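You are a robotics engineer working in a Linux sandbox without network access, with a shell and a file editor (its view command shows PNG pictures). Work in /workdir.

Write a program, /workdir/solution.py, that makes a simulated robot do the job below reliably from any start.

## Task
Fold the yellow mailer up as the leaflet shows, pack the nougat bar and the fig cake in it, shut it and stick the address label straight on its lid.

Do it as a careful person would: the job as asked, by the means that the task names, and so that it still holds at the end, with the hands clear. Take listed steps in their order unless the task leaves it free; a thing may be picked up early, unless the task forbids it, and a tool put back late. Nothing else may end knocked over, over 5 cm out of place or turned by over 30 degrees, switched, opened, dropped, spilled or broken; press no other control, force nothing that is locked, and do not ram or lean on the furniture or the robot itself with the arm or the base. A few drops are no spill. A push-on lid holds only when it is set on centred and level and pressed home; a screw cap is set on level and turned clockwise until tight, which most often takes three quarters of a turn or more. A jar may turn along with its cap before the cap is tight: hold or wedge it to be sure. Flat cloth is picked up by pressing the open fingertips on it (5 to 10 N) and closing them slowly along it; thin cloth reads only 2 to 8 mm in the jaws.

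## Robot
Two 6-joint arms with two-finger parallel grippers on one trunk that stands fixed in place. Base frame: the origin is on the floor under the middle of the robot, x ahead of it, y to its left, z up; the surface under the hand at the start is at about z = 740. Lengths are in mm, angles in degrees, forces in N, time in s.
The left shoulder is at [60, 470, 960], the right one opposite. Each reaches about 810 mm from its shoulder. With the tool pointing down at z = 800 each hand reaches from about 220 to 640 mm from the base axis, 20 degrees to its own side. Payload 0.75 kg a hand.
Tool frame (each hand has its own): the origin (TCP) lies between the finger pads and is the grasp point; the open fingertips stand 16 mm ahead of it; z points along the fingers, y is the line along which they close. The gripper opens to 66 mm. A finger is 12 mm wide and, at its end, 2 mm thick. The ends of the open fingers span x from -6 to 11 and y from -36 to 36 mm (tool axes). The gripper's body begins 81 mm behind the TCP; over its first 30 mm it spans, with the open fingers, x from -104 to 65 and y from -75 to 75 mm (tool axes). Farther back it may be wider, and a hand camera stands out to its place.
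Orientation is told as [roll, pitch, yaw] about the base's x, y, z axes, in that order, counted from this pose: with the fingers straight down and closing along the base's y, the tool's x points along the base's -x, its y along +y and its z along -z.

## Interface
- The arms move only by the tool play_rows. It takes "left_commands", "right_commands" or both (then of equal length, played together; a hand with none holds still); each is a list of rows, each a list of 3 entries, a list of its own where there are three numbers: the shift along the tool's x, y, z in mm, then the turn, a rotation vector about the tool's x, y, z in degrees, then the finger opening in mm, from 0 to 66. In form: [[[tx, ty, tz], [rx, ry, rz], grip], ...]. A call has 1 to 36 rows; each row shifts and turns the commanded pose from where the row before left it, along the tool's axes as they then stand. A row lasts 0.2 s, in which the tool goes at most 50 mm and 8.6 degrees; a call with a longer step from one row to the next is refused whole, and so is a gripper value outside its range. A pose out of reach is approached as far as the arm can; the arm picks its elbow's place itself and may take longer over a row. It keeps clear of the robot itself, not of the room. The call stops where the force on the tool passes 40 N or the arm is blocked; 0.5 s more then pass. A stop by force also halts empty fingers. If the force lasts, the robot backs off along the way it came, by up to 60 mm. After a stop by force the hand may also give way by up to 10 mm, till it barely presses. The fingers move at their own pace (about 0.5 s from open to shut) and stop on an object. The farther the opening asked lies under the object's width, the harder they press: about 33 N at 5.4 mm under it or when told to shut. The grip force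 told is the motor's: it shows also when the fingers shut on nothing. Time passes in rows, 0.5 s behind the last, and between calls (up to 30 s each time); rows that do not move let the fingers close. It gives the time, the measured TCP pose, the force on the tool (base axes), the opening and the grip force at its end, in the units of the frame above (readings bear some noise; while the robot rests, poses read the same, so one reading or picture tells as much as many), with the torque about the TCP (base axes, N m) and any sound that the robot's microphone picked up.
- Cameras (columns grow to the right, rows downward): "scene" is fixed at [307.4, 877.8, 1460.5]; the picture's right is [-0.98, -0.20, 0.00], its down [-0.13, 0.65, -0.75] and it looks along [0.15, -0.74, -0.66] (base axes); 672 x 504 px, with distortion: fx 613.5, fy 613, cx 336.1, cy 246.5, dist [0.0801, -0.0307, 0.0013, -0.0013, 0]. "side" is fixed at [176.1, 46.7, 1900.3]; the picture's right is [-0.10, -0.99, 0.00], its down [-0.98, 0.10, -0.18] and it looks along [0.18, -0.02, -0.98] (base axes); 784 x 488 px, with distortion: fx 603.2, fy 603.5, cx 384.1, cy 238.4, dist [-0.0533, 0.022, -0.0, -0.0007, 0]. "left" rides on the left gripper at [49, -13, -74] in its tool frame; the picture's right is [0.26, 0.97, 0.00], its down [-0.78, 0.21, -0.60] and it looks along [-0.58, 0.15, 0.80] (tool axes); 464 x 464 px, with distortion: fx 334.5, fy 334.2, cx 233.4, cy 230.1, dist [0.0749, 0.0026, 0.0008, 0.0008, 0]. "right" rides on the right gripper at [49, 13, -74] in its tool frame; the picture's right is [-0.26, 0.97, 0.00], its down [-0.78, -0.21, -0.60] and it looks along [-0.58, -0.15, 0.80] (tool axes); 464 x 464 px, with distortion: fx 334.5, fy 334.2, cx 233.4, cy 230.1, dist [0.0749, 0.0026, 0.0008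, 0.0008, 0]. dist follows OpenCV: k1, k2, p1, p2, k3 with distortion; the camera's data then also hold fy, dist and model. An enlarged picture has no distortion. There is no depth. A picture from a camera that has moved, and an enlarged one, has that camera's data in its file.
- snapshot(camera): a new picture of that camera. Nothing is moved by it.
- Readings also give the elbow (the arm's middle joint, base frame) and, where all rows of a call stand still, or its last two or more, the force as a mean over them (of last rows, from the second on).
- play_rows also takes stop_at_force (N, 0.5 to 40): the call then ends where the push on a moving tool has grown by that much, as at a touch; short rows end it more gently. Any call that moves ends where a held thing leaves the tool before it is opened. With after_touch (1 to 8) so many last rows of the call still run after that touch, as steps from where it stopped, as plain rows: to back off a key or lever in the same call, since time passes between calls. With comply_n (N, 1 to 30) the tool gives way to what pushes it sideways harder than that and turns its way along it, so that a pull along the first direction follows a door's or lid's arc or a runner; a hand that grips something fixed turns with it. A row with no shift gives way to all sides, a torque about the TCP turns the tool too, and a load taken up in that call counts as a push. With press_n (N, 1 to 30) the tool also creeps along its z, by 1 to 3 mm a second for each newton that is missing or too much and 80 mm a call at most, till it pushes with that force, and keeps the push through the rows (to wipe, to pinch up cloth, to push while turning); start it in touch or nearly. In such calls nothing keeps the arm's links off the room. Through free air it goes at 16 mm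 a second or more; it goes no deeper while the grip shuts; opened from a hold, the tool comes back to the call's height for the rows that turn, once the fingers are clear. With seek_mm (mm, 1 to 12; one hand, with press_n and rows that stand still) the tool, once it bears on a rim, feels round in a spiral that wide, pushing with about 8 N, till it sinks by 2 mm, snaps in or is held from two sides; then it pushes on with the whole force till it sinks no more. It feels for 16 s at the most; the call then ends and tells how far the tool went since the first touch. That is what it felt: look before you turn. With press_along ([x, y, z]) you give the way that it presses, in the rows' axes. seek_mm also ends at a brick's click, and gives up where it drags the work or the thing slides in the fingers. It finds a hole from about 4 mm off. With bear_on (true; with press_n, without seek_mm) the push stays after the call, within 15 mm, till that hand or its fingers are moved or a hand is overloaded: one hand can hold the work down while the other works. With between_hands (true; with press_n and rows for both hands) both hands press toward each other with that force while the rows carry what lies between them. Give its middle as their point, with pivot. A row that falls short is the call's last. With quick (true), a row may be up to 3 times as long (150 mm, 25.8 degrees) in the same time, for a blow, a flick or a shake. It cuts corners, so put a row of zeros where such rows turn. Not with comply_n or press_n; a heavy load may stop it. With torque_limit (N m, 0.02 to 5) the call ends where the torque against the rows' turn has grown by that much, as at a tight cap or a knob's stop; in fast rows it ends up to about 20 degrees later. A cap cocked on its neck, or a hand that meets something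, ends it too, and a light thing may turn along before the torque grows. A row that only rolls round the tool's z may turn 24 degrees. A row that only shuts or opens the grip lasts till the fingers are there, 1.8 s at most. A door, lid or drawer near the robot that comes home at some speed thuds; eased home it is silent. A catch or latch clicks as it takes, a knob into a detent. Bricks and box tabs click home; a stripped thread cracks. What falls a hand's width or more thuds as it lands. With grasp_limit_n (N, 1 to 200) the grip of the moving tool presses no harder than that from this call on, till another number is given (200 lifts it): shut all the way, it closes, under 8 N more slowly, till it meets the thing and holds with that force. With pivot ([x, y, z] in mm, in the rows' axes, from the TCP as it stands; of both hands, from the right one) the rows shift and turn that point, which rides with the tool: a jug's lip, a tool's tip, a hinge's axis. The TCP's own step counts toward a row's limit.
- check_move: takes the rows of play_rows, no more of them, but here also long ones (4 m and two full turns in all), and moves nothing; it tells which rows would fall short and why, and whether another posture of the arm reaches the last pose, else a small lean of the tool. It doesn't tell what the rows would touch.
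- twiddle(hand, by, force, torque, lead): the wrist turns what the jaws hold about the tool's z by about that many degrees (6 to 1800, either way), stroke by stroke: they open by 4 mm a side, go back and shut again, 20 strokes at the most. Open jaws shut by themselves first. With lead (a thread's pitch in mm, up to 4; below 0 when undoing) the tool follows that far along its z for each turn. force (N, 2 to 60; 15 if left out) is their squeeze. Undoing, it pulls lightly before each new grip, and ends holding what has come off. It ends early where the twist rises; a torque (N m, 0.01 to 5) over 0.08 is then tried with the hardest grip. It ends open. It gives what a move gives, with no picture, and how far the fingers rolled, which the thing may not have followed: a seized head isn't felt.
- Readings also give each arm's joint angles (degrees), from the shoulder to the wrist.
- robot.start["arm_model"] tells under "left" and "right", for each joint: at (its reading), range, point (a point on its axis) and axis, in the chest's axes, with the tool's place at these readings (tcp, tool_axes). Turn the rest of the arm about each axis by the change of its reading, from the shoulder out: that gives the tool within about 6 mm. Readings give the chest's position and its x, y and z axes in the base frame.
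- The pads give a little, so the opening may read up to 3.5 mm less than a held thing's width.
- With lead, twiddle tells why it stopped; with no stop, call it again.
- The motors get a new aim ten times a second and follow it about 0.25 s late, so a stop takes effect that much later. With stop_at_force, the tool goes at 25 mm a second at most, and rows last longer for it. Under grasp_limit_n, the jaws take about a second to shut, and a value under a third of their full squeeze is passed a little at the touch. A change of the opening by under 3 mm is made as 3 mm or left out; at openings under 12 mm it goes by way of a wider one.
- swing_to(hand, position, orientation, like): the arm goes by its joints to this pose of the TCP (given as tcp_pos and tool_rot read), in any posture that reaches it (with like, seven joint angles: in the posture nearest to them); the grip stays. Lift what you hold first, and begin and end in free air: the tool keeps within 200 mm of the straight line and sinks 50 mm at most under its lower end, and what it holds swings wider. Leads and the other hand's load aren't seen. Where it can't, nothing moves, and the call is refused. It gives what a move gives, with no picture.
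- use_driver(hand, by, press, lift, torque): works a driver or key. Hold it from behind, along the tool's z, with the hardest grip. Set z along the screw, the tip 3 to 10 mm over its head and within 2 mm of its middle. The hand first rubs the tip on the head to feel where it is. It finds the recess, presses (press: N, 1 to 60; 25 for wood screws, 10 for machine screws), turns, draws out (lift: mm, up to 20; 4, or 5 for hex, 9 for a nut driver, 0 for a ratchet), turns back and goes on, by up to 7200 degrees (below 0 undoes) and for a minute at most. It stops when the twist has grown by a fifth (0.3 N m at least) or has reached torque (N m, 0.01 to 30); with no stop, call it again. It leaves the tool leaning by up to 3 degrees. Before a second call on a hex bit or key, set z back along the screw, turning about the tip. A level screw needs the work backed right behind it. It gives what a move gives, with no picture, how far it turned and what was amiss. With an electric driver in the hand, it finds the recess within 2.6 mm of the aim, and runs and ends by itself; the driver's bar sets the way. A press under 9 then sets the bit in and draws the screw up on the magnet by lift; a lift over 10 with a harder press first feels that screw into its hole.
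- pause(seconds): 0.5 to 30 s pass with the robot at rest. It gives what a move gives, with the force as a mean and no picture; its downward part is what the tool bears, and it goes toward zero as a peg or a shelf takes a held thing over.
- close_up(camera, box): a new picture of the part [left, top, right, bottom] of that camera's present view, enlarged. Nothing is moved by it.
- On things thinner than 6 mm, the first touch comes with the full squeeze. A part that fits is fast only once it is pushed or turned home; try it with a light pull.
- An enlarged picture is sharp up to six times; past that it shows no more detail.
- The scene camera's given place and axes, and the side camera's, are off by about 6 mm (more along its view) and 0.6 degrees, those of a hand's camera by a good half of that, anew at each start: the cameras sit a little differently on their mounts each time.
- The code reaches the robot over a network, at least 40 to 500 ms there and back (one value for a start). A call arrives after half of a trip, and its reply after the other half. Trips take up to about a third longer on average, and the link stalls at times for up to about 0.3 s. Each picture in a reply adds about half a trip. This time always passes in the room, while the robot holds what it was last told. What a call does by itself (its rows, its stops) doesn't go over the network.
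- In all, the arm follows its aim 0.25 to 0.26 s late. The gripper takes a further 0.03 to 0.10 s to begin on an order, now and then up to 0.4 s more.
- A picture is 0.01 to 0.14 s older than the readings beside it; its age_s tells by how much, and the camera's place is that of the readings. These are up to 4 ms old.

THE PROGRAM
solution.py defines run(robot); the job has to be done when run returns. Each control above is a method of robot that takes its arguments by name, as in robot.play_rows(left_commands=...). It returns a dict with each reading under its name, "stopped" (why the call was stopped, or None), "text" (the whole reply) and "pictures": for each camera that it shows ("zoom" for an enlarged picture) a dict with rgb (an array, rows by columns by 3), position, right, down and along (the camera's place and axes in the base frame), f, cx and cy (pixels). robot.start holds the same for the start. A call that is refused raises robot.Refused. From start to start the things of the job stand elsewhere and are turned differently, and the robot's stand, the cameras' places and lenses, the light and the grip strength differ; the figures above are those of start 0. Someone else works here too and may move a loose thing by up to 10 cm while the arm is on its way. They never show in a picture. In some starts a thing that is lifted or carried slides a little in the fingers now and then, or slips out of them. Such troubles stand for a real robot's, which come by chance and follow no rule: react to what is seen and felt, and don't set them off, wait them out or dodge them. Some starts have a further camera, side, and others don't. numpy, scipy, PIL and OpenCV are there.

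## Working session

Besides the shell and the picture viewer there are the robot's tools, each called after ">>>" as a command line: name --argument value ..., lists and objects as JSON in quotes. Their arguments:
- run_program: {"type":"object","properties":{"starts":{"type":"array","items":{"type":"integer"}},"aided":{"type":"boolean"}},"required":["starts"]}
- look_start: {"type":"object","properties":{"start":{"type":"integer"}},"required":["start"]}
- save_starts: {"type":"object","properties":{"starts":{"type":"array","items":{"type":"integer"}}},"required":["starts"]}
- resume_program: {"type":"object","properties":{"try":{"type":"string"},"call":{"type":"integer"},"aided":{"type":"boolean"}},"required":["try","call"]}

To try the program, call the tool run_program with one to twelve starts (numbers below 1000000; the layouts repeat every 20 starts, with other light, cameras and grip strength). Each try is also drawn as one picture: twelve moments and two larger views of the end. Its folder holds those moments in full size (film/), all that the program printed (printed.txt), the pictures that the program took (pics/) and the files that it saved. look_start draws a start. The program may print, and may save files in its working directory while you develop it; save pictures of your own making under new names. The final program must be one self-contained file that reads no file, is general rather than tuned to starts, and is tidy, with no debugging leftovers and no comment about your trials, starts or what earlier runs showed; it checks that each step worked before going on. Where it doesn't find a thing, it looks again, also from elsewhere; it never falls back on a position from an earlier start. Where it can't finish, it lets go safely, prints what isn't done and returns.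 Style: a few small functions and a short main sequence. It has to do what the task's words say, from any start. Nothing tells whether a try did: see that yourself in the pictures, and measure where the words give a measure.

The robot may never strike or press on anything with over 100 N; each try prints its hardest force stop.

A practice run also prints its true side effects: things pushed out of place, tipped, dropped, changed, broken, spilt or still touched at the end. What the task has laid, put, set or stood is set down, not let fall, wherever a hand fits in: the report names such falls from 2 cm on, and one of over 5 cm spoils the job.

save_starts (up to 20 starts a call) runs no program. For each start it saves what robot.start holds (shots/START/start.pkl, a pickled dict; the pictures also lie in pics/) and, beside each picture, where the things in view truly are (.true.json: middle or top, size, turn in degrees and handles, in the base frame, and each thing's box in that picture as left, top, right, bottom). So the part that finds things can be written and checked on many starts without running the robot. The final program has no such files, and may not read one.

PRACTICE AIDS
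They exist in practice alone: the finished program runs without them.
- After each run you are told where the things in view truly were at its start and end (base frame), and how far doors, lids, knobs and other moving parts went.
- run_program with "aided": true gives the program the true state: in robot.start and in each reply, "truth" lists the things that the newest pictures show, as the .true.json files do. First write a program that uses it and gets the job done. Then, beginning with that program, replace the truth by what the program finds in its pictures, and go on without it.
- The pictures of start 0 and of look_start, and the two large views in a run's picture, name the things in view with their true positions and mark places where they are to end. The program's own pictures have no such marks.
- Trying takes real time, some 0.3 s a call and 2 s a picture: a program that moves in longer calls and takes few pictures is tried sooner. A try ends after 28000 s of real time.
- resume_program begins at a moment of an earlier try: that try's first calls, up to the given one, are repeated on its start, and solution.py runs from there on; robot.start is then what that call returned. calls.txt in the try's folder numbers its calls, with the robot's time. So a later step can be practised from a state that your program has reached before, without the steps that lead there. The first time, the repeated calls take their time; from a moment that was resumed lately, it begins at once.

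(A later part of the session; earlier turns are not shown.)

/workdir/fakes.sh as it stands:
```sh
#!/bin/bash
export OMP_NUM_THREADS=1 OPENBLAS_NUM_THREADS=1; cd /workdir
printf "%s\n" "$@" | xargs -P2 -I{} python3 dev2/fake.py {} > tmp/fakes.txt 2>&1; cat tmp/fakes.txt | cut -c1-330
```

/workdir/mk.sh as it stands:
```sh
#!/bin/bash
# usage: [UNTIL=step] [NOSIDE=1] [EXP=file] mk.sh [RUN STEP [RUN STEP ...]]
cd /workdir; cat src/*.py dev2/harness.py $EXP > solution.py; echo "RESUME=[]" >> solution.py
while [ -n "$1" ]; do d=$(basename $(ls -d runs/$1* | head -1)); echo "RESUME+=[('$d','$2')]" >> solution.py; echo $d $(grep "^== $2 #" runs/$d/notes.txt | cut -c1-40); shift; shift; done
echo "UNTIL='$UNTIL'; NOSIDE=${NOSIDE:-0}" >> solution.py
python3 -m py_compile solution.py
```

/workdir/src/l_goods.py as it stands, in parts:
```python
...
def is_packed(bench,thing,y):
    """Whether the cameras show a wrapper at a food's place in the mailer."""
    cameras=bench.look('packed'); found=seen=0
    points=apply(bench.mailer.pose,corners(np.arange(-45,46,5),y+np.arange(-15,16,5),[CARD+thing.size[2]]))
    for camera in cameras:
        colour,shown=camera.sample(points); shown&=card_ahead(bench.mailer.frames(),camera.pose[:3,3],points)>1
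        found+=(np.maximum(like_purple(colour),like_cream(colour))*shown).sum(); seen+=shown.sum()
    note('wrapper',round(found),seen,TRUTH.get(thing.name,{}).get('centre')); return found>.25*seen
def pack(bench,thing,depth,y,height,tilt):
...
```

```bash
cd /workdir && sed -i 's/return found>.25\*seen/return found>seen\/2/' src/l_goods.py && NOSIDE=2 ./mk.sh && time ./fakes.sh 18 17 2>&1 | tail -30 | cut -c1-200; cat dev2/fake.py | cut -c1-260
```

```text
right ears: the right front ear does not stay folded
right ears: the right front ear does not stay folded
right ears: the right front ear does not stay folded
raked fig cake
cake: the fig cake is not in the mailer
cake: the fig cake is not in the mailer
cake: the fig cake is not in the mailer
cake: the fig cake is not in the mailer
cake: the fig cake is not in the mailer
cake: the fig cake is not in the mailer
18 END cake front mailer-leaflet 7#51; crease mailer-leaflet 12#75; left ears left-nougat bar 9#114; left side left-nougat bar 3#123; cake left-plate 9#415
right ears: the right front ear does not stay folded
right ears: the right front ear does not stay folded
cake: the fig cake is not in the mailer
cake: the fig cake is not in the mailer
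cake: the fig cake is not in the mailer
cake: the fig cake is not in the mailer
cake: the fig cake is not in the mailer
cake: the fig cake is not in the mailer
17 END cake front mailer-leaflet 7#55; right side right-plate 7#307
"""kinematic stand-in: python3 dev2/fake.py START  (runs /workdir/solution.py in tmp/fake)"""
import sys,os,json,glob,pickle
D='/workdir/tmp/fake/'+sys.argv[1]; os.makedirs(D,exist_ok=True); os.chdir(D)
exec(open('/workdir/solution.py').read()); RESUME=None
def things_of(s):
    T={}
    for f in sorted(glob.glob(f'/workdir/shots/{s}/pics/*.true.json')):
        for t in json.load(open(f))['things']: T[t['name']]=t
    return T
class Fake:
    class Refused(Exception): pass
    def __init__(s,n):
        s.start=pickle.load(open(f'/workdir/shots/{n}/start.pkl','rb')); T=things_of(n); s.t=0; s.bench=None
        for p in s.start['pictures'].values(): p.pop('dist',None)
        s.rig=Rig(s.start); s.q={h:told_joints(s.start,h) for h in HANDS}; s.w={h:66 for h in HANDS}
        m=T['yellow mailer']; s.mailer=Mailer(on_table(*m['centre'][:2],m['yaw'])); s.first=None
        at=lambda t,z:pose([*t['centre'][:2],z],Rz(t['yaw'])); L=at(T['address label'],815.5)
        s.blocks={'nougat bar':(at(T['nougat bar'],757),(135,45,17),(225,215,190)),'fig cake':(at(T['fig cake'],758),(100,50,18),(110,30,90)),
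            'feeder':(L@shift(0,57,-.5),(120,118,75),(55,57,62)),'leaflet':(on_table(750,330,0)@shift(0,0,100),(220,480,100),(200,200,190)),'label':(L,(76,50,.1),(235,235,235))}
    def reading(s):
        r={'stopped':None,'text':'','heard':'click','time':round(s.t,1)}
        for h in HANDS:
            M=forward(h,s.q[h]); r.update({h+'_tcp_pos':M[:3,3],h+'_tool_rot':Rotation.from_matrix(M[:3,:3]@np.diag([-1,1,-1])).as_euler('xyz',degrees=True),
                h+'_joint angles':np.insert(s.q[h],2,0),h+'_width':FAKE_WIDTH(s,h),h+'_gripper_force':8.,h+'_force':[0,0,0]})
        return r
    def play_rows(s,**k):
        for h in HANDS:
            rows=k.get(h+'_commands') or []; assert len(rows)<=36; M=forward(h,s.q[h])
            for t,r,g in rows:
                assert np.linalg.norm(t)<=50 and np.linalg.norm(r)<=8.6 and 0<=g<=66,(t,r,g)
                M=M@pose(t,rot(r)); s.q[h]=inverse(h,M,s.q[h]); s.w[h]=g
                s.clash(h,M)
        if s.bench and s.bench.mailer is not None and MOVED[0] and STEP[0]!='place':
            for n,(B,size,_) in s.blocks.items():
                if n not in GONE: s.low('mailer',n,box_gap(apply(inv(B),s.bench.mailer.points()),-np.array(size)/[2,2,1],np.array(size)*[.5,.5,0]))
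        s.t+=.5+.2*len(k.get('left_commands') or k['right_commands']); return s.reading()
    def swing_to(s,hand,position,orientation,like): s.q[hand]=np.delete(like,2); return s.reading()
    def low(s,a,n,g):
        k=(STEP[0],a,n)
        if g<LOW.get(k,(12,))[0]: LOW[k]=g,CALLS[0]
    def clash(s,h,M):
        j=links(h,s.q[h])[1]; P=[p for p in hand_shape(s.w[h])]; P=apply(M,np.concatenate([p+(p[::-1]-p)*t for p in P for t in (0,.2,.4)]+[p+(np.roll(p,1,0)-p)*.5 for p in P]+[p+(np.roll(p,2,0)-p)*.5 for p in P]))
        P=np.r_[P,np.concatenate([j[2]+(j[3]-j[2])*t+corners(*[(-23,23)]*3) for t in (.6,.8,1)])]
        s.low(h,'plate',box_gap(P,*PLATE))
        if P[:,2].min()<TABLE-4: s.low(h,'table',P[:,2].min()-TABLE)
        for n,(B,size,_) in s.blocks.items():
            if n in GONE or n=='label' or (n,STEP[0]) in (('fig cake','cake'),('nougat bar','nougat')): continue
            L=apply(inv(B),P)+[0,0,size[2]/2]; d=np.abs(L)-np.array(size)/2; s.low(h,n,(np.linalg.norm(np.maximum(d,0),axis=1)+np.minimum(d.max(1),0)).min())
    def draw(s,p):
        c=Camera(p); im=np.full(p['rgb'].shape,(55,105,100),np.uint8); faces=[]; b=s.bench
        if b.mailer is not None and len(b.rig.views)>7 and MOVED[0]: s.mailer=Mailer(b.mailer.pose,b.mailer.angles)
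        for F,n in zip(s.mailer.frames(),NAMES):
            for z in (0,CARD): faces.append((apply(F,np.c_[PANELS[n][3],np.full(len(PANELS[n][3]),z)]),np.array([225,180,30])*(.6+.4*abs(F[:3,2]@unit([.3,.2,.9]))),0))
        for i,(M,size,col) in enumerate(s.blocks.values()):
            faces.append((apply(M,corners((-size[0]/2,size[0]/2),(-size[1]/2,size[1]/2),(0,-size[2]))),col,1+i))
        for V,col,k in sorted(faces,key=lambda f:(f[2]>0)*-1e4+(f[2]==5)*5e3-np.linalg.norm(f[0].mean(0)-c.pose[:3,3])+(f[2]==5)*2e4):
            if apply(inv(c.pose),V)[:,2].min()<20: continue
            uv=np.round(c.project(V)*16).astype(np.int32); cv2.fillPoly(im,[cv2.convexHull(uv) if k else uv],[float(x) for x in col],cv2.LINE_AA,4)
        return {**p,'rgb':im}
    def snapshot(s,camera):
        M=forward(camera,s.q[camera])@s.rig.mount[camera]
        return {'pictures':{camera:s.draw({**s.start['pictures'][camera],'position':M[:3,3],'right':M[:3,0],'down':M[:3,1],'along':M[:3,2]})}}
    def close_up(s,camera,box):
        p=s.start['pictures'][camera]; H,W=p['rgb'].shape[:2]; assert 0<=box[0]<box[2]<=W and 0<=box[1]<box[3]<=H,box
        k=672/max(box[2]-box[0],box[3]-box[1]); rgb=np.zeros((int(k*(box[3]-box[1])),int(k*(box[2]-box[0])),3))
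        return {'pictures':{'zoom':s.draw({**p,'rgb':rgb,'f':p['f']*k,'fy':p['f']*k,'cx':(p['cx']-box[0])*k,'cy':(p['cy']-box[1])*k})}}
MOVED=[False]; STEP=['']; LOW={}; GONE={'label'}
def FAKE_WIDTH(s,h):
    m=s.bench.mailer; return max(s.w[h],8. if m and m.angles[h+" inner"]>80 and forward(h,s.q[h])[2,3]<790 else 2.)
if __name__=='__main__':
    robot=Fake(int(sys.argv[1])); SAG*=0; FRICTION*=0; FRICTION_BY_LOAD*=0; STIFFNESS*=1e3
    _steps=steps
    def steps(b): robot.bench=b; return _steps(b)
    _mark=mark
    def mark(b,name): _mark(b,name); MOVED[0]|=name=='place'; STEP[0]=name; GONE.update({'nougat':['fig cake'],'tuck':['nougat bar']}.get(name,[]))
    _rake=rake
    def rake(arm,t,w): _rake(arm,t,w); B=robot.blocks[t.name]; robot.blocks[t.name]=(shift(42,0,0)@B[0],*B[1:]); print('raked',t.name)
    _spot=spot
    def spot(b,t,c,g,*a): return (1,g) if t is LABEL and a[0]<50 else _spot(b,t,c,g,*a)
    def check_grip(arm,thing):
        if arm.picked_at is not None and arm.picked_at[2,2]>-.99: B=robot.blocks[thing.name]; robot.blocks[thing.name]=(shift(65,0,0)@B[0],*B[1:]); print('drawn',thing.name)
    run(robot); print(sys.argv[1],'END',STEP[0],'; '.join('%s %s-%s %.0f#%d'%(*k,*g) for k,g in LOW.items()))
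real	2m11.446s
user	4m12.364s
sys	0m0.968s
```

```bash
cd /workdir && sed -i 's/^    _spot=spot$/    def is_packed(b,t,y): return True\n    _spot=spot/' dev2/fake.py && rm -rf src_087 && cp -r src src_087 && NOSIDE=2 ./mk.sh
```

```text
(no output)
```

>>> run_program --starts '[175,178,181,187,189,192,194,195,193,190,183,184]' --aided true

```text
start 175: the program ran to its end; ended at 912 s after 514 calls; force stops 0; side effects: none; picture: runs/087_start175/film.png
truly, at the start (base frame, mm): yellow mailer middle [328.0, 93.0, 741.0], turned -89.0 degrees; nougat bar middle [535.0, 417.0, 748.0], turned -134.0 degrees; yellow mailer inside top [332.0, 93.0, 743.0], turned -89.0 degrees; fig cake middle [511.0, 614.0, 749.0], turned 117.0 degrees; address label middle [383.0, -261.0, 816.0], turned -93.0 degrees; yellow mailer right outer wall middle [331.0, -35.0, 741.0], turned to -0.0 degrees (shut 90.0, open 0.0); yellow mailer right back ear middle [418.0, -26.0, 741.0], turned to 0.0 degrees (shut 90.0, open 0.0); yellow mailer right wall top middle [332.0, -68.0, 741.0], turned to 0.0 degrees (shut 90.0, open 0.0); yellow mailer back wall middle [417.0, 95.0, 741.0], turned to -0.0 degrees (shut 90.0, open 0.0); yellow mailer right inner wall middle [332.0, -100.0, 741.0], turned to 0.0 degrees (shut 90.0, open 0.0); yellow mailer right front ear middle [244.0, -30.0, 741.0], turned to -0.0 degrees (shut 90.0, open 0.0); yellow mailer front wall middle [240.0, 91.0, 741.0], turned to -0.0 degrees (shut 90.0, open 0.0); yellow mailer right lid wing middle [507.0, -12.0, 741.0], turned to 0.0 degrees (shut 90.0, open 0.0); yellow mailer lid middle [504.0, 97.0, 741.0], turned to -0.0 degrees (shut 90.0, open 0.0); yellow mailer left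 outer wall middle [326.0, 221.0, 741.0], turned to -0.0 degrees (shut 90.0, open 0.0); yellow mailer left back ear middle [413.0, 216.0, 741.0], turned to 0.0 degrees (shut 90.0, open 0.0)
truly, at the end (base frame, mm): yellow mailer middle [403.0, 92.0, 741.0], turned -94.0 degrees; nougat bar middle [381.0, 95.0, 751.0], turned -93.0 degrees; yellow mailer inside top [407.0, 91.0, 743.0], turned -94.0 degrees; fig cake middle [434.0, 91.0, 752.0], turned -93.0 degrees; address label middle [404.0, 92.0, 800.0], turned -94.0 degrees; yellow mailer left wall top middle [409.0, 187.0, 800.0], turned to 92.7 degrees (shut 90.0, open 0.0); yellow mailer left outer wall middle [409.0, 190.0, 771.0], turned to 89.5 degrees (shut 90.0, open 0.0); yellow mailer left back ear middle [442.0, 185.0, 769.0], turned to 89.5 degrees (shut 90.0, open 0.0); yellow mailer left lid wing middle [409.0, 177.0, 776.0], turned to 94.7 degrees (shut 90.0, open 0.0); yellow mailer left inner wall middle [409.0, 183.0, 771.0], turned to 86.6 degrees (shut 90.0, open 0.0); yellow mailer left front ear middle [376.0, 189.0, 770.0], turned to 89.5 degrees (shut 90.0, open 0.0); yellow mailer lid middle [404.0, 92.0, 798.0], turned to 91.5 degrees (shut 90.0, open 0.0); yellow mailer back wall middle [462.0, 88.0, 771.0], turned to 90.8 degrees (shut 90.0, open 0.0); yellow mailer tuck flap middle [347.0, 95.0, 770.0], turned to 88.0 degrees (shut 90.0, open 0.0); yellow mailer front wall middle [344.0, 95.0, 771.0], turned to 89.3 degrees (shut 90.0, open 0.0); label feeder middle [441.0, -264.0, 777.0], turned -93.0 degrees
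truly, parts that move: yellow mailer right outer wall turns from 90 (shut) to 0 (open) degrees: -0 at the start, -0 to 90.5 on the way, 89.5 at the end; yellow mailer right back ear turns from 90 (shut) to 0 (open) degrees: 0 at the start, 0 to 160.5 on the way, 89.5 at the end; yellow mailer right wall top turns from 90 (shut) to 0 (open) degrees: 0 at the start, 0 to 99 on the way, 85.8 at the end; yellow mailer back wall turns from 90 (shut) to 0 (open) degrees: -0 at the start, -0 to 106.1 on the way, 90.8 at the end; yellow mailer right inner wall turns from 90 (shut) to 0 (open) degrees: 0 at the start, 0 to 108.6 on the way, 93.5 at the end; yellow mailer right front ear turns from 90 (shut) to 0 (open) degrees: -0 at the start, -7.7 to 156.7 on the way, 89.5 at the end; yellow mailer front wall turns from 90 (shut) to 0 (open) degrees: -0 at the start, -0 to 141.5 on the way, 89.3 at the end; yellow mailer right lid wing turns from 90 (shut) to 0 (open) degrees: 0 at the start, -1 to 172 on the way, 93.2 at the end

start 178: the program ran to its end; ended at 899 s after 552 calls; force stops 0; side effects: none; picture: runs/087_start178/film.png
truly, at the start (base frame, mm): yellow mailer middle [332.0, 57.0, 741.0], turned -64.0 degrees; nougat bar middle [465.0, 350.0, 748.0], turned 77.0 degrees; yellow mailer inside top [335.0, 59.0, 743.0], turned -64.0 degrees; fig cake middle [233.0, 334.0, 749.0], turned 106.0 degrees; address label middle [331.0, -349.0, 816.0], turned -76.0 degrees; yellow mailer right outer wall middle [388.0, -58.0, 741.0], turned to -0.0 degrees (shut 90.0, open 0.0); yellow mailer right wall top middle [402.0, -87.0, 741.0], turned to 0.0 degrees (shut 90.0, open 0.0); yellow mailer right front ear middle [306.0,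 -90.0, 741.0], turned to -0.0 degrees (shut 90.0, open 0.0); yellow mailer right inner wall middle [416.0, -116.0, 741.0], turned to 0.0 degrees (shut 90.0, open 0.0); yellow mailer right back ear middle [463.0, -13.0, 741.0], turned to 0.0 degrees (shut 90.0, open 0.0); yellow mailer front wall middle [252.0, 19.0, 741.0], turned to 0.0 degrees (shut 90.0, open 0.0); yellow mailer left lid wing middle [442.0, 233.0, 741.0], turned to 0.0 degrees (shut 90.0, open 0.0); yellow mailer back wall middle [411.0, 96.0, 741.0], turned to -0.0 degrees (shut 90.0, open 0.0); yellow mailer left back ear middle [357.0, 204.0, 741.0], turned to 0.0 degrees (shut 90.0, open 0.0); yellow mailer right lid wing middle [538.0, 37.0, 741.0], turned to 0.0 degrees (shut 90.0, open 0.0); yellow mailer tuck flap middle [564.0, 171.0, 741.0], turned to -0.0 degrees (shut 90.0, open 0.0)
truly, at the end (base frame, mm): yellow mailer middle [401.0, 90.0, 741.0], turned -93.0 degrees; nougat bar middle [379.0, 91.0, 751.0], turned -93.0 degrees; yellow mailer inside top [405.0, 90.0, 743.0], turned -93.0 degrees; fig cake middle [433.0, 90.0, 752.0], turned -93.0 degrees; address label middle [403.0, 90.0, 800.0], turned -92.0 degrees; label feeder middle [387.0, -336.0, 777.0], turned -76.0 degrees; yellow mailer left wall top middle [406.0, 185.0, 800.0], turned to 92.6 degrees (shut 90.0, open 0.0); yellow mailer left front ear middle [372.0, 187.0, 770.0], turned to 89.5 degrees (shut 90.0, open 0.0); yellow mailer left outer wall middle [406.0, 189.0, 771.0], turned to 89.5 degrees (shut 90.0, open 0.0); yellow mailer left lid wing middle [406.0, 177.0, 776.0], turned to 90.7 degrees (shut 90.0, open 0.0); yellow mailer left inner wall middle [405.0, 181.0, 771.0], turned to 86.7 degrees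 (shut 90.0, open 0.0); yellow mailer left back ear middle [438.0, 183.0, 769.0], turned to 89.5 degrees (shut 90.0, open 0.0); yellow mailer front wall middle [341.0, 93.0, 771.0], turned to 89.3 degrees (shut 90.0, open 0.0); yellow mailer tuck flap middle [345.0, 93.0, 770.0], turned to 88.0 degrees (shut 90.0, open 0.0); yellow mailer lid middle [401.0, 90.0, 798.0], turned to 91.5 degrees (shut 90.0, open 0.0)
truly, parts that move: yellow mailer right outer wall turns from 90 (shut) to 0 (open) degrees: -0 at the start, -0 to 90.4 on the way, 89.5 at the end; yellow mailer right wall top turns from 90 (shut) to 0 (open) degrees: 0 at the start, 0 to 99.3 on the way, 92.9 at the end; yellow mailer right front ear turns from 90 (shut) to 0 (open) degrees: -0 at the start, -7.8 to 160.1 on the way, 89.5 at the end; yellow mailer right inner wall turns from 90 (shut) to 0 (open) degrees: 0 at the start, 0 to 111.6 on the way, 86.4 at the end; yellow mailer right back ear turns from 90 (shut) to 0 (open) degrees: 0 at the start, 0 to 160 on the way, 89.5 at the end; yellow mailer front wall turns from 90 (shut) to 0 (open) degrees: 0 at the start, 0 to 141.5 on the way, 89.3 at the end; yellow mailer left lid wing turns from 90 (shut) to 0 (open) degrees: 0 at the start, 0 to 172 on the way, 90.7 at the end; yellow mailer back wall turns from 90 (shut) to 0 (open) degrees: -0 at the start, -0 to 106.7 on the way, 90.8 at the end

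start 181: the program ran to its end; ended at 961 s after 597 calls; force stops 0; side effects: none; picture: runs/087_start181/film.png
truly, at the start (base frame, mm): yellow mailer middle [514.0, -8.0, 741.0], turned 89.0 degrees; nougat bar middle [523.0, 313.0, 748.0], turned -134.0 degrees; yellow mailer inside top [510.0, -8.0, 743.0], turned 89.0 degrees; fig cake middle [381.0, 317.0, 749.0], turned 62.0 degrees; address label middle [394.0, -289.0, 816.0], turned -103.0 degrees; yellow mailer tuck flap middle [255.0, -1.0, 741.0], turned to -0.0 degrees (shut 90.0, open 0.0); yellow mailer lid middle [339.0, -3.0, 741.0], turned to -0.0 degrees (shut 90.0, open 0.0); yellow mailer left lid wing middle [335.0, -112.0, 741.0], turned to 0.0 degrees (shut 90.0, open 0.0); yellow mailer right lid wing middle [340.0, 106.0, 741.0], turned to 0.0 degrees (shut 90.0, open 0.0); yellow mailer right back ear middle [430.0, 116.0, 741.0], turned to 0.0 degrees (shut 90.0, open 0.0); yellow mailer back wall middle [425.0, -5.0, 741.0], turned to -0.0 degrees (shut 90.0, open 0.0); yellow mailer right inner wall middle [519.0, 185.0, 741.0], turned to 0.0 degrees (shut 90.0, open 0.0); yellow mailer left back ear middle [424.0, -127.0, 741.0], turned to 0.0 degrees (shut 90.0, open 0.0); yellow mailer right wall top middle [518.0, 153.0, 741.0], turned to 0.0 degrees (shut 90.0, open 0.0); yellow mailer right outer wall middle [517.0, 120.0, 741.0], turned to -0.0 degrees (shut 90.0, open 0.0); yellow mailer left outer wall middle [511.0, -136.0, 741.0], turned to -0.0 degrees (shut 90.0, open 0.0)
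truly, at the end (base frame, mm): yellow mailer middle [396.0, 88.0, 741.0], turned -92.0 degrees; nougat bar middle [375.0, 86.0, 751.0], turned -92.0 degrees; fig cake middle [429.0, 87.0, 752.0], turned 88.0 degrees; address label middle [396.0, 87.0, 800.0], turned -91.0 degrees; yellow mailer left wall top middle [400.0, 184.0, 800.0], turned to 92.8 degrees (shut 90.0, open 0.0); yellow mailer left front ear middle [367.0, 185.0, 770.0], turned to 89.5 degrees (shut 90.0, open 0.0); yellow mailer left outer wall middle [401.0, 187.0, 771.0], turned to 89.5 degrees (shut 90.0, open 0.0); yellow mailer left lid wing middle [400.0, 174.0, 776.0], turned to 93.3 degrees (shut 90.0, open 0.0); yellow mailer left inner wall middle [400.0, 180.0, 771.0], turned to 86.5 degrees (shut 90.0, open 0.0); yellow mailer left back ear middle [433.0, 182.0, 769.0], turned to 89.5 degrees (shut 90.0, open 0.0); yellow mailer front wall middle [337.0, 91.0, 771.0], turned to 89.3 degrees (shut 90.0, open 0.0); label feeder middle [450.0, -303.0, 777.0], turned -103.0 degrees; yellow mailer tuck flap middle [340.0, 91.0, 770.0], turned to 88.0 degrees (shut 90.0, open 0.0); yellow mailer lid middle [397.0, 88.0, 798.0], turned to 91.5 degrees (shut 90.0, open 0.0); yellow mailer back wall middle [455.0, 86.0, 771.0], turned to 90.8 degrees (shut 90.0, open 0.0); yellow mailer right wall top middle [393.0, -7.0, 800.0], turned to 92.7 degrees (shut 90.0, open 0.0)
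truly, parts that move: yellow mailer tuck flap turns from 90 (shut) to 0 (open) degrees: -0 at the start, -0.5 to 110.5 on the way, 88 at the end; yellow mailer lid turns from 90 (shut) to 0 (open) degrees: -0 at the start, -3.8 to 91.5 on the way, 91.5 at the end; yellow mailer left lid wing turns from 90 (shut) to 0 (open) degrees: 0 at the start, 0 to 172 on the way, 93.3 at the end; yellow mailer right lid wing turns from 90 (shut) to 0 (open) degrees: 0 at the start, 0 to 172 on the way, 91.9 at the end; yellow mailer right back ear turns from 90 (shut) to 0 (open) degrees: 0 at the start, 0 to 157.8 on the way, 89.5 at the end; yellow mailer back wall turns from 90 (shut) to 0 (open) degrees: -0 at the start, -0 to 106.2 on the way, 90.8 at the end; yellow mailer right inner wall turns from 90 (shut) to 0 (open) degrees: 0 at the start, 0 to 112.9 on the way, 86.6 at the end; yellow mailer left back ear turns from 90 (shut) to 0 (open) degrees: 0 at the start, 0 to 149.1 on the way, 89.5 at the end

start 187: the program ran to its end; ended at 898 s after 559 calls; force stops 0; side effects: none; picture: runs/087_start187/film.png
truly, at the start (base frame, mm): yellow mailer middle [295.0, 36.0, 741.0], turned -105.0 degrees; nougat bar middle [451.0, 324.0, 748.0], turned 111.0 degrees; yellow mailer inside top [299.0, 35.0, 743.0], turned -105.0 degrees; fig cake middle [308.0, 386.0, 749.0], turned -15.0 degrees; address label middle [396.0, -347.0, 816.0], turned -78.0 degrees; yellow mailer left inner wall middle [346.0, 222.0, 741.0], turned to 0.0 degrees (shut 90.0, open 0.0); yellow mailer right back ear middle [347.0, -104.0, 741.0], turned to 0.0 degrees (shut 90.0, open 0.0); yellow mailer right outer wall middle [261.0, -88.0, 741.0], turned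 to -0.0 degrees (shut 90.0, open 0.0); yellow mailer left wall top middle [338.0, 191.0, 741.0], turned to 0.0 degrees (shut 90.0, open 0.0); yellow mailer right wall top middle [252.0, -119.0, 741.0], turned to 0.0 degrees (shut 90.0, open 0.0); yellow mailer right lid wing middle [436.0, -116.0, 741.0], turned to 0.0 degrees (shut 90.0, open 0.0); yellow mailer back wall middle [381.0, 12.0, 741.0], turned to -0.0 degrees (shut 90.0, open 0.0); yellow mailer right inner wall middle [244.0, -150.0, 741.0], turned to 0.0 degrees (shut 90.0, open 0.0); yellow mailer left outer wall middle [329.0, 159.0, 741.0], turned to -0.0 degrees (shut 90.0, open 0.0); yellow mailer left back ear middle [411.0, 129.0, 741.0], turned to 0.0 degrees (shut 90.0, open 0.0); yellow mailer lid middle [464.0, -11.0, 741.0], turned to -0.0 degrees (shut 90.0, open 0.0)
truly, at the end (base frame, mm): yellow mailer middle [395.0, 95.0, 741.0], turned -91.0 degrees; nougat bar middle [373.0, 94.0, 751.0], turned -91.0 degrees; yellow mailer inside top [399.0, 95.0, 743.0], turned -91.0 degrees; fig cake middle [426.0, 95.0, 752.0], turned 90.0 degrees; address label middle [395.0, 93.0, 800.0], turned -90.0 degrees; label feeder middle [453.0, -335.0, 777.0], turned -78.0 degrees; yellow mailer left wall top middle [397.0, 190.0, 800.0], turned to 92.9 degrees (shut 90.0, open 0.0); yellow mailer left front ear middle [364.0, 191.0, 770.0], turned to 89.5 degrees (shut 90.0, open 0.0); yellow mailer left outer wall middle [397.0, 194.0, 771.0], turned to 89.5 degrees (shut 90.0, open 0.0); yellow mailer left inner wall middle [397.0, 187.0, 771.0], turned to 86.4 degrees (shut 90.0, open 0.0); yellow mailer left lid wing middle [397.0, 181.0, 776.0], turned to 93.7 degrees (shut 90.0, open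 0.0); yellow mailer left back ear middle [429.0, 190.0, 769.0], turned to 89.5 degrees (shut 90.0, open 0.0); yellow mailer front wall middle [336.0, 96.0, 771.0], turned to 89.4 degrees (shut 90.0, open 0.0); yellow mailer tuck flap middle [339.0, 96.0, 770.0], turned to 88.1 degrees (shut 90.0, open 0.0); yellow mailer lid middle [396.0, 95.0, 798.0], turned to 91.4 degrees (shut 90.0, open 0.0)
truly, parts that move: yellow mailer left inner wall turns from 90 (shut) to 0 (open) degrees: 0 at the start, 0 to 112.2 on the way, 86.4 at the end; yellow mailer right back ear turns from 90 (shut) to 0 (open) degrees: 0 at the start, 0 to 158.5 on the way, 89.5 at the end; yellow mailer right outer wall turns from 90 (shut) to 0 (open) degrees: -0 at the start, -0 to 90.4 on the way, 89.5 at the end; yellow mailer left wall top turns from 90 (shut) to 0 (open) degrees: 0 at the start, 0 to 98.2 on the way, 92.9 at the end; yellow mailer right wall top turns from 90 (shut) to 0 (open) degrees: 0 at the start, 0 to 99.9 on the way, 92.8 at the end; yellow mailer right lid wing turns from 90 (shut) to 0 (open) degrees: 0 at the start, 0 to 172 on the way, 92.2 at the end; yellow mailer back wall turns from 90 (shut) to 0 (open) degrees: -0 at the start, -0 to 106.5 on the way, 90.9 at the end; yellow mailer right inner wall turns from 90 (shut) to 0 (open) degrees: 0 at the start, 0 to 111.5 on the way, 86.5 at the end

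start 189: the program ran to its end; ended at 854 s after 521 calls; force stops 0; side effects: none; picture: runs/087_start189/film.png
truly, at the start (base frame, mm): yellow mailer middle [331.0, -2.0, 741.0], turned 172.0 degrees; nougat bar middle [267.0, 380.0, 748.0], turned -151.0 degrees; yellow mailer inside top [331.0, -6.0, 743.0], turned 172.0 degrees; fig cake middle [432.0, 287.0, 749.0], turned 11.0 degrees; address label middle [391.0, -366.0, 816.0], turned -63.0 degrees; yellow mailer back wall middle [319.0, -90.0, 741.0], turned to -0.0 degrees (shut 90.0, open 0.0); yellow mailer lid middle [307.0, -176.0, 741.0], turned to -0.0 degrees (shut 90.0, open 0.0); yellow mailer left back ear middle [439.0, -105.0, 741.0], turned to 0.0 degrees (shut 90.0, open 0.0); yellow mailer left lid wing middle [414.0, -192.0, 741.0], turned to 0.0 degrees (shut 90.0, open 0.0); leaflet middle [705.0, 325.0, 873.0], turned -92.0 degrees; yellow mailer tuck flap middle [295.0, -258.0, 741.0], turned to -0.0 degrees (shut 90.0, open 0.0); yellow mailer right lid wing middle [199.0, -162.0, 741.0], turned to 0.0 degrees (shut 90.0, open 0.0); yellow mailer right back ear middle [199.0, -71.0, 741.0], turned to 0.0 degrees (shut 90.0, open 0.0); yellow mailer left outer wall middle [458.0, -20.0, 741.0], turned to -0.0 degrees (shut 90.0, open 0.0); yellow mailer front wall middle [344.0, 85.0, 741.0], turned to 0.0 degrees (shut 90.0, open 0.0); yellow mailer left wall top middle [491.0, -25.0, 741.0], turned to 0.0 degrees (shut 90.0, open 0.0)
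truly, at the end (base frame, mm): yellow mailer middle [391.0, 98.0, 741.0], turned -89.0 degrees; nougat bar middle [368.0, 95.0, 751.0], turned -89.0 degrees; yellow mailer inside top [395.0, 98.0, 743.0], turned -89.0 degrees; fig cake middle [419.0, 99.0, 752.0], turned 92.0 degrees; address label middle [392.0, 97.0, 800.0], turned -87.0 degrees; label feeder middle [443.0, -340.0, 777.0], turned -63.0 degrees; yellow mailer left wall top middle [389.0, 194.0, 800.0], turned to 92.9 degrees (shut 90.0, open 0.0); leaflet middle [705.0, 325.0, 873.0], turned -92.0 degrees; yellow mailer left back ear middle [421.0, 194.0, 769.0], turned to 89.5 degrees (shut 90.0, open 0.0); yellow mailer left outer wall middle [389.0, 197.0, 771.0], turned to 89.5 degrees (shut 90.0, open 0.0); yellow mailer left inner wall middle [389.0, 190.0, 771.0], turned to 86.4 degrees (shut 90.0, open 0.0); yellow mailer left lid wing middle [389.0, 184.0, 776.0], turned to 92.9 degrees (shut 90.0, open 0.0); yellow mailer left front ear middle [355.0, 193.0, 770.0], turned to 89.5 degrees (shut 90.0, open 0.0); yellow mailer lid middle [392.0, 98.0, 798.0], turned to 91.5 degrees (shut 90.0, open 0.0); yellow mailer back wall middle [450.0, 100.0, 771.0], turned to 90.8 degrees (shut 90.0, open 0.0); yellow mailer tuck flap middle [335.0, 97.0, 770.0], turned to 88.0 degrees (shut 90.0, open 0.0)
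truly, parts that move: yellow mailer back wall turns from 90 (shut) to 0 (open) degrees: -0 at the start, -0 to 106.5 on the way, 90.8 at the end; yellow mailer lid turns from 90 (shut) to 0 (open) degrees: -0 at the start, -3.8 to 91.5 on the way, 91.5 at the end; yellow mailer left back ear turns from 90 (shut) to 0 (open) degrees: 0 at the start, 0 to 144.8 on the way, 89.5 at the end; yellow mailer left lid wing turns from 90 (shut) to 0 (open) degrees: 0 at the start, 0 to 172 on the way, 92.9 at the end; yellow mailer tuck flap turns from 90 (shut) to 0 (open) degrees: -0 at the start, -0 to 114.1 on the way, 88 at the end; yellow mailer right lid wing turns from 90 (shut) to 0 (open) degrees: 0 at the start, -0.9 to 172 on the way, 94.3 at the end; yellow mailer right back ear turns from 90 (shut) to 0 (open) degrees: 0 at the start, 0 to 160.2 on the way, 89.5 at the end; yellow mailer left outer wall turns from 90 (shut) to 0 (open) degrees: -0 at the start, -0 to 90.5 on the way, 89.5 at the end

start 192: the program ran to its end; ended at 955 s after 595 calls; force stops 0; side effects: none; picture: runs/087_start192/film.png
truly, at the start (base frame, mm): yellow mailer middle [400.0, 37.0, 741.0], turned 61.0 degrees; nougat bar middle [433.0, 518.0, 748.0], turned 79.0 degrees; yellow mailer inside top [397.0, 39.0, 743.0], turned 61.0 degrees; fig cake middle [287.0, 420.0, 749.0], turned -59.0 degrees; address label middle [429.0, -290.0, 816.0], turned -79.0 degrees; yellow mailer right lid wing middle [299.0, 218.0, 741.0], turned to 0.0 degrees (shut 90.0, open 0.0); yellow mailer right back ear middle [383.0, 185.0, 741.0], turned to 0.0 degrees (shut 90.0, open 0.0); yellow mailer left outer wall middle [337.0, -75.0, 741.0], turned to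 -0.0 degrees (shut 90.0, open 0.0); yellow mailer left wall top middle [321.0, -104.0, 741.0], turned to 0.0 degrees (shut 90.0, open 0.0); yellow mailer left inner wall middle [306.0, -132.0, 741.0], turned to 0.0 degrees (shut 90.0, open 0.0); yellow mailer left front ear middle [417.0, -112.0, 741.0], turned to -0.0 degrees (shut 90.0, open 0.0); yellow mailer left back ear middle [265.0, -26.0, 741.0], turned to 0.0 degrees (shut 90.0, open 0.0); yellow mailer right inner wall middle [495.0, 205.0, 741.0], turned to 0.0 degrees (shut 90.0, open 0.0); yellow mailer right wall top middle [479.0, 177.0, 741.0], turned to 0.0 degrees (shut 90.0, open 0.0); yellow mailer right outer wall middle [463.0, 148.0, 741.0], turned to -0.0 degrees (shut 90.0, open 0.0); yellow mailer front wall middle [477.0, -6.0, 741.0], turned to 0.0 degrees (shut 90.0, open 0.0)
truly, at the end (base frame, mm): yellow mailer middle [404.0, 88.0, 741.0], turned -93.0 degrees; nougat bar middle [382.0, 91.0, 751.0], turned 87.0 degrees; yellow mailer inside top [408.0, 88.0, 743.0], turned -93.0 degrees; fig cake middle [436.0, 89.0, 752.0], turned -93.0 degrees; address label middle [402.0, 87.0, 800.0], turned -91.0 degrees; yellow mailer left wall top middle [409.0, 184.0, 800.0], turned to 92.8 degrees (shut 90.0, open 0.0); yellow mailer left front ear middle [375.0, 185.0, 770.0], turned to 89.5 degrees (shut 90.0, open 0.0); label feeder middle [486.0, -279.0, 777.0], turned -79.0 degrees; yellow mailer left outer wall middle [409.0, 187.0, 771.0], turned to 89.5 degrees (shut 90.0, open 0.0); yellow mailer left inner wall middle [408.0, 180.0, 771.0], turned to 86.5 degrees (shut 90.0, open 0.0); yellow mailer left lid wing middle [409.0, 175.0, 776.0], turned to 91.0 degrees (shut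 90.0, open 0.0); yellow mailer left back ear middle [441.0, 182.0, 769.0], turned to 89.5 degrees (shut 90.0, open 0.0); yellow mailer front wall middle [345.0, 91.0, 771.0], turned to 89.4 degrees (shut 90.0, open 0.0); yellow mailer tuck flap middle [348.0, 91.0, 770.0], turned to 88.0 degrees (shut 90.0, open 0.0); yellow mailer lid middle [405.0, 88.0, 798.0], turned to 91.5 degrees (shut 90.0, open 0.0)
truly, parts that move: yellow mailer right lid wing turns from 90 (shut) to 0 (open) degrees: 0 at the start, -1.1 to 172 on the way, 92.9 at the end; yellow mailer right back ear turns from 90 (shut) to 0 (open) degrees: 0 at the start, 0 to 161.1 on the way, 89.5 at the end; yellow mailer left outer wall turns from 90 (shut) to 0 (open) degrees: -0 at the start, -0 to 90.5 on the way, 89.5 at the end; yellow mailer left wall top turns from 90 (shut) to 0 (open) degrees: 0 at the start, -0.3 to 99.4 on the way, 92.8 at the end; yellow mailer left inner wall turns from 90 (shut) to 0 (open) degrees: 0 at the start, -0.1 to 111.5 on the way, 86.5 at the end; yellow mailer left front ear turns from 90 (shut) to 0 (open) degrees: -0 at the start, -4.3 to 143 on the way, 89.5 at the end; yellow mailer left back ear turns from 90 (shut) to 0 (open) degrees: 0 at the start, 0 to 143.4 on the way, 89.5 at the end; yellow mailer right inner wall turns from 90 (shut) to 0 (open) degrees: 0 at the start, 0 to 108.7 on the way, 86.5 at the end

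start 194: the program ran to its end; ended at 893 s after 559 calls; force stops 0; side effects: none; picture: runs/087_start194/film.png
truly, at the start (base frame, mm): yellow mailer middle [311.0, 121.0, 741.0], turned -84.0 degrees; nougat bar middle [556.0, 412.0, 748.0], turned -69.0 degrees; yellow mailer inside top [315.0, 121.0, 743.0], turned -84.0 degrees; fig cake middle [407.0, 398.0, 749.0], turned 109.0 degrees; address label middle [466.0, -327.0, 816.0], turned -55.0 degrees; yellow mailer left inner wall middle [292.0, 313.0, 741.0], turned to 0.0 degrees (shut 90.0, open 0.0); yellow mailer left back ear middle [386.0, 250.0, 741.0], turned to 0.0 degrees (shut 90.0, open 0.0); yellow mailer left wall top middle [295.0, 281.0, 741.0], turned to 0.0 degrees (shut 90.0, open 0.0); yellow mailer left outer wall middle [298.0, 248.0, 741.0], turned to -0.0 degrees (shut 90.0, open 0.0); yellow mailer left lid wing middle [476.0, 246.0, 741.0], turned to 0.0 degrees (shut 90.0, open 0.0); yellow mailer right wall top middle [326.0, -39.0, 741.0], turned to 0.0 degrees (shut 90.0, open 0.0); yellow mailer right outer wall middle [323.0, -6.0, 741.0], turned to -0.0 degrees (shut 90.0, open 0.0); yellow mailer right front ear middle [236.0, -8.0, 741.0], turned to -0.0 degrees (shut 90.0, open 0.0); yellow mailer right inner wall middle [329.0, -71.0, 741.0], turned to 0.0 degrees (shut 90.0, open 0.0); yellow mailer left front ear middle [212.0, 233.0, 741.0], turned to -0.0 degrees (shut 90.0, open 0.0); yellow mailer right back ear middle [409.0, 9.0, 741.0], turned to 0.0 degrees (shut 90.0, open 0.0)
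truly, at the end (base frame, mm): yellow mailer middle [399.0, 72.0, 741.0], turned -94.0 degrees; nougat bar middle [376.0, 75.0, 751.0], turned -93.0 degrees; yellow mailer inside top [403.0, 72.0, 743.0], turned -94.0 degrees; fig cake middle [425.0, 71.0, 752.0], turned -93.0 degrees; address label middle [398.0, 72.0, 800.0], turned -93.0 degrees; yellow mailer left wall top middle [405.0, 167.0, 800.0], turned to 92.9 degrees (shut 90.0, open 0.0); yellow mailer left front ear middle [372.0, 169.0, 770.0], turned to 89.5 degrees (shut 90.0, open 0.0); yellow mailer left outer wall middle [405.0, 171.0, 771.0], turned to 89.5 degrees (shut 90.0, open 0.0); yellow mailer left lid wing middle [405.0, 158.0, 776.0], turned to 93.2 degrees (shut 90.0, open 0.0); yellow mailer left inner wall middle [405.0, 164.0, 771.0], turned to 86.4 degrees (shut 90.0, open 0.0); yellow mailer left back ear middle [437.0, 165.0, 769.0], turned to 89.5 degrees (shut 90.0, open 0.0); yellow mailer front wall middle [339.0, 76.0, 771.0], turned to 89.3 degrees (shut 90.0, open 0.0); yellow mailer tuck flap middle [342.0, 76.0, 770.0], turned to 88.2 degrees (shut 90.0, open 0.0); yellow mailer lid middle [399.0, 72.0, 798.0], turned to 91.3 degrees (shut 90.0, open 0.0); label feeder middle [513.0, -294.0, 777.0], turned -55.0 degrees; yellow mailer back wall middle [457.0, 68.0, 771.0], turned to 91.0 degrees (shut 90.0, open 0.0)
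truly, parts that move: yellow mailer left inner wall turns from 90 (shut) to 0 (open) degrees: 0 at the start, 0 to 112.1 on the way, 86.4 at the end; yellow mailer left back ear turns from 90 (shut) to 0 (open) degrees: 0 at the start, 0 to 144.7 on the way, 89.5 at the end; yellow mailer left wall top turns from 90 (shut) to 0 (open) degrees: 0 at the start, 0 to 98.6 on the way, 92.9 at the end; yellow mailer left outer wall turns from 90 (shut) to 0 (open) degrees: -0 at the start, -0 to 90.4 on the way, 89.5 at the end; yellow mailer left lid wing turns from 90 (shut) to 0 (open) degrees: 0 at the start, 0 to 172 on the way, 93.2 at the end; yellow mailer right wall top turns from 90 (shut) to 0 (open) degrees: 0 at the start, 0 to 99.9 on the way, 91.5 at the end; yellow mailer right outer wall turns from 90 (shut) to 0 (open) degrees: -0 at the start, -0 to 90.4 on the way, 89.5 at the end; yellow mailer right front ear turns from 90 (shut) to 0 (open) degrees: -0 at the start, -6.9 to 159.2 on the way, 89.5 at the end

start 195: the program ran to its end; ended at 840 s after 558 calls; force stops 0; side effects: none; picture: runs/087_start195/film.png
truly, at the start (base frame, mm): yellow mailer middle [328.0, 93.0, 741.0], turned -89.0 degrees; nougat bar middle [535.0, 417.0, 748.0], turned -134.0 degrees; yellow mailer inside top [332.0, 93.0, 743.0], turned -89.0 degrees; fig cake middle [511.0, 614.0, 749.0], turned 117.0 degrees; address label middle [383.0, -261.0, 816.0], turned -93.0 degrees; yellow mailer right outer wall middle [331.0, -35.0, 741.0], turned to -0.0 degrees (shut 90.0, open 0.0); yellow mailer right front ear middle [244.0, -30.0, 741.0], turned to -0.0 degrees (shut 90.0, open 0.0); yellow mailer right wall top middle [332.0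, -68.0, 741.0], turned to 0.0 degrees (shut 90.0, open 0.0); yellow mailer right inner wall middle [332.0, -100.0, 741.0], turned to 0.0 degrees (shut 90.0, open 0.0); yellow mailer front wall middle [240.0, 91.0, 741.0], turned to -0.0 degrees (shut 90.0, open 0.0); yellow mailer right back ear middle [418.0, -26.0, 741.0], turned to 0.0 degrees (shut 90.0, open 0.0); yellow mailer back wall middle [417.0, 95.0, 741.0], turned to -0.0 degrees (shut 90.0, open 0.0); yellow mailer right lid wing middle [507.0, -12.0, 741.0], turned to 0.0 degrees (shut 90.0, open 0.0); yellow mailer left inner wall middle [324.0, 286.0, 741.0], turned to 0.0 degrees (shut 90.0, open 0.0); yellow mailer left front ear middle [239.0, 212.0, 741.0], turned to -0.0 degrees (shut 90.0, open 0.0); yellow mailer left wall top middle [325.0, 254.0, 741.0], turned to 0.0 degrees (shut 90.0, open 0.0)
truly, at the end (base frame, mm): yellow mailer middle [390.0, 90.0, 741.0], turned -89.0 degrees; nougat bar middle [369.0, 91.0, 751.0], turned -89.0 degrees; yellow mailer inside top [394.0, 90.0, 743.0], turned -89.0 degrees; fig cake middle [422.0, 89.0, 752.0], turned -88.0 degrees; address label middle [393.0, 88.0, 800.0], turned -87.0 degrees; yellow mailer left wall top middle [389.0, 185.0, 800.0], turned to 92.8 degrees (shut 90.0, open 0.0); yellow mailer left front ear middle [356.0, 184.0, 770.0], turned to 89.5 degrees (shut 90.0, open 0.0); yellow mailer left outer wall middle [389.0, 188.0, 771.0], turned to 89.5 degrees (shut 90.0, open 0.0); yellow mailer left lid wing middle [389.0, 177.0, 776.0], turned to 90.3 degrees (shut 90.0, open 0.0); yellow mailer left inner wall middle [389.0, 181.0, 771.0], turned to 86.5 degrees (shut 90.0, open 0.0); yellow mailer left back ear middle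 [421.0, 186.0, 769.0], turned to 89.5 degrees (shut 90.0, open 0.0); yellow mailer front wall middle [331.0, 89.0, 771.0], turned to 89.3 degrees (shut 90.0, open 0.0); yellow mailer lid middle [391.0, 90.0, 798.0], turned to 91.5 degrees (shut 90.0, open 0.0); yellow mailer tuck flap middle [334.0, 89.0, 770.0], turned to 88.0 degrees (shut 90.0, open 0.0); label feeder middle [441.0, -264.0, 777.0], turned -93.0 degrees; yellow mailer back wall middle [449.0, 91.0, 771.0], turned to 90.8 degrees (shut 90.0, open 0.0)
truly, parts that move: yellow mailer right outer wall turns from 90 (shut) to 0 (open) degrees: -0 at the start, -0 to 90.4 on the way, 89.6 at the end; yellow mailer right front ear turns from 90 (shut) to 0 (open) degrees: -0 at the start, -7.1 to 160.6 on the way, 89.5 at the end; yellow mailer right wall top turns from 90 (shut) to 0 (open) degrees: 0 at the start, 0 to 98.6 on the way, 94.1 at the end; yellow mailer right inner wall turns from 90 (shut) to 0 (open) degrees: 0 at the start, 0 to 107.8 on the way, 85.2 at the end; yellow mailer front wall turns from 90 (shut) to 0 (open) degrees: -0 at the start, -0 to 141 on the way, 89.3 at the end; yellow mailer right back ear turns from 90 (shut) to 0 (open) degrees: 0 at the start, 0 to 162.1 on the way, 89.5 at the end; yellow mailer back wall turns from 90 (shut) to 0 (open) degrees: -0 at the start, -0 to 105.7 on the way, 90.8 at the end; yellow mailer right lid wing turns from 90 (shut) to 0 (open) degrees: 0 at the start, 0 to 172 on the way, 92.4 at the end

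start 193: the program ran to its end; ended at 876 s after 524 calls; force stops 0; side effects: none; picture: runs/087_start193/film.png
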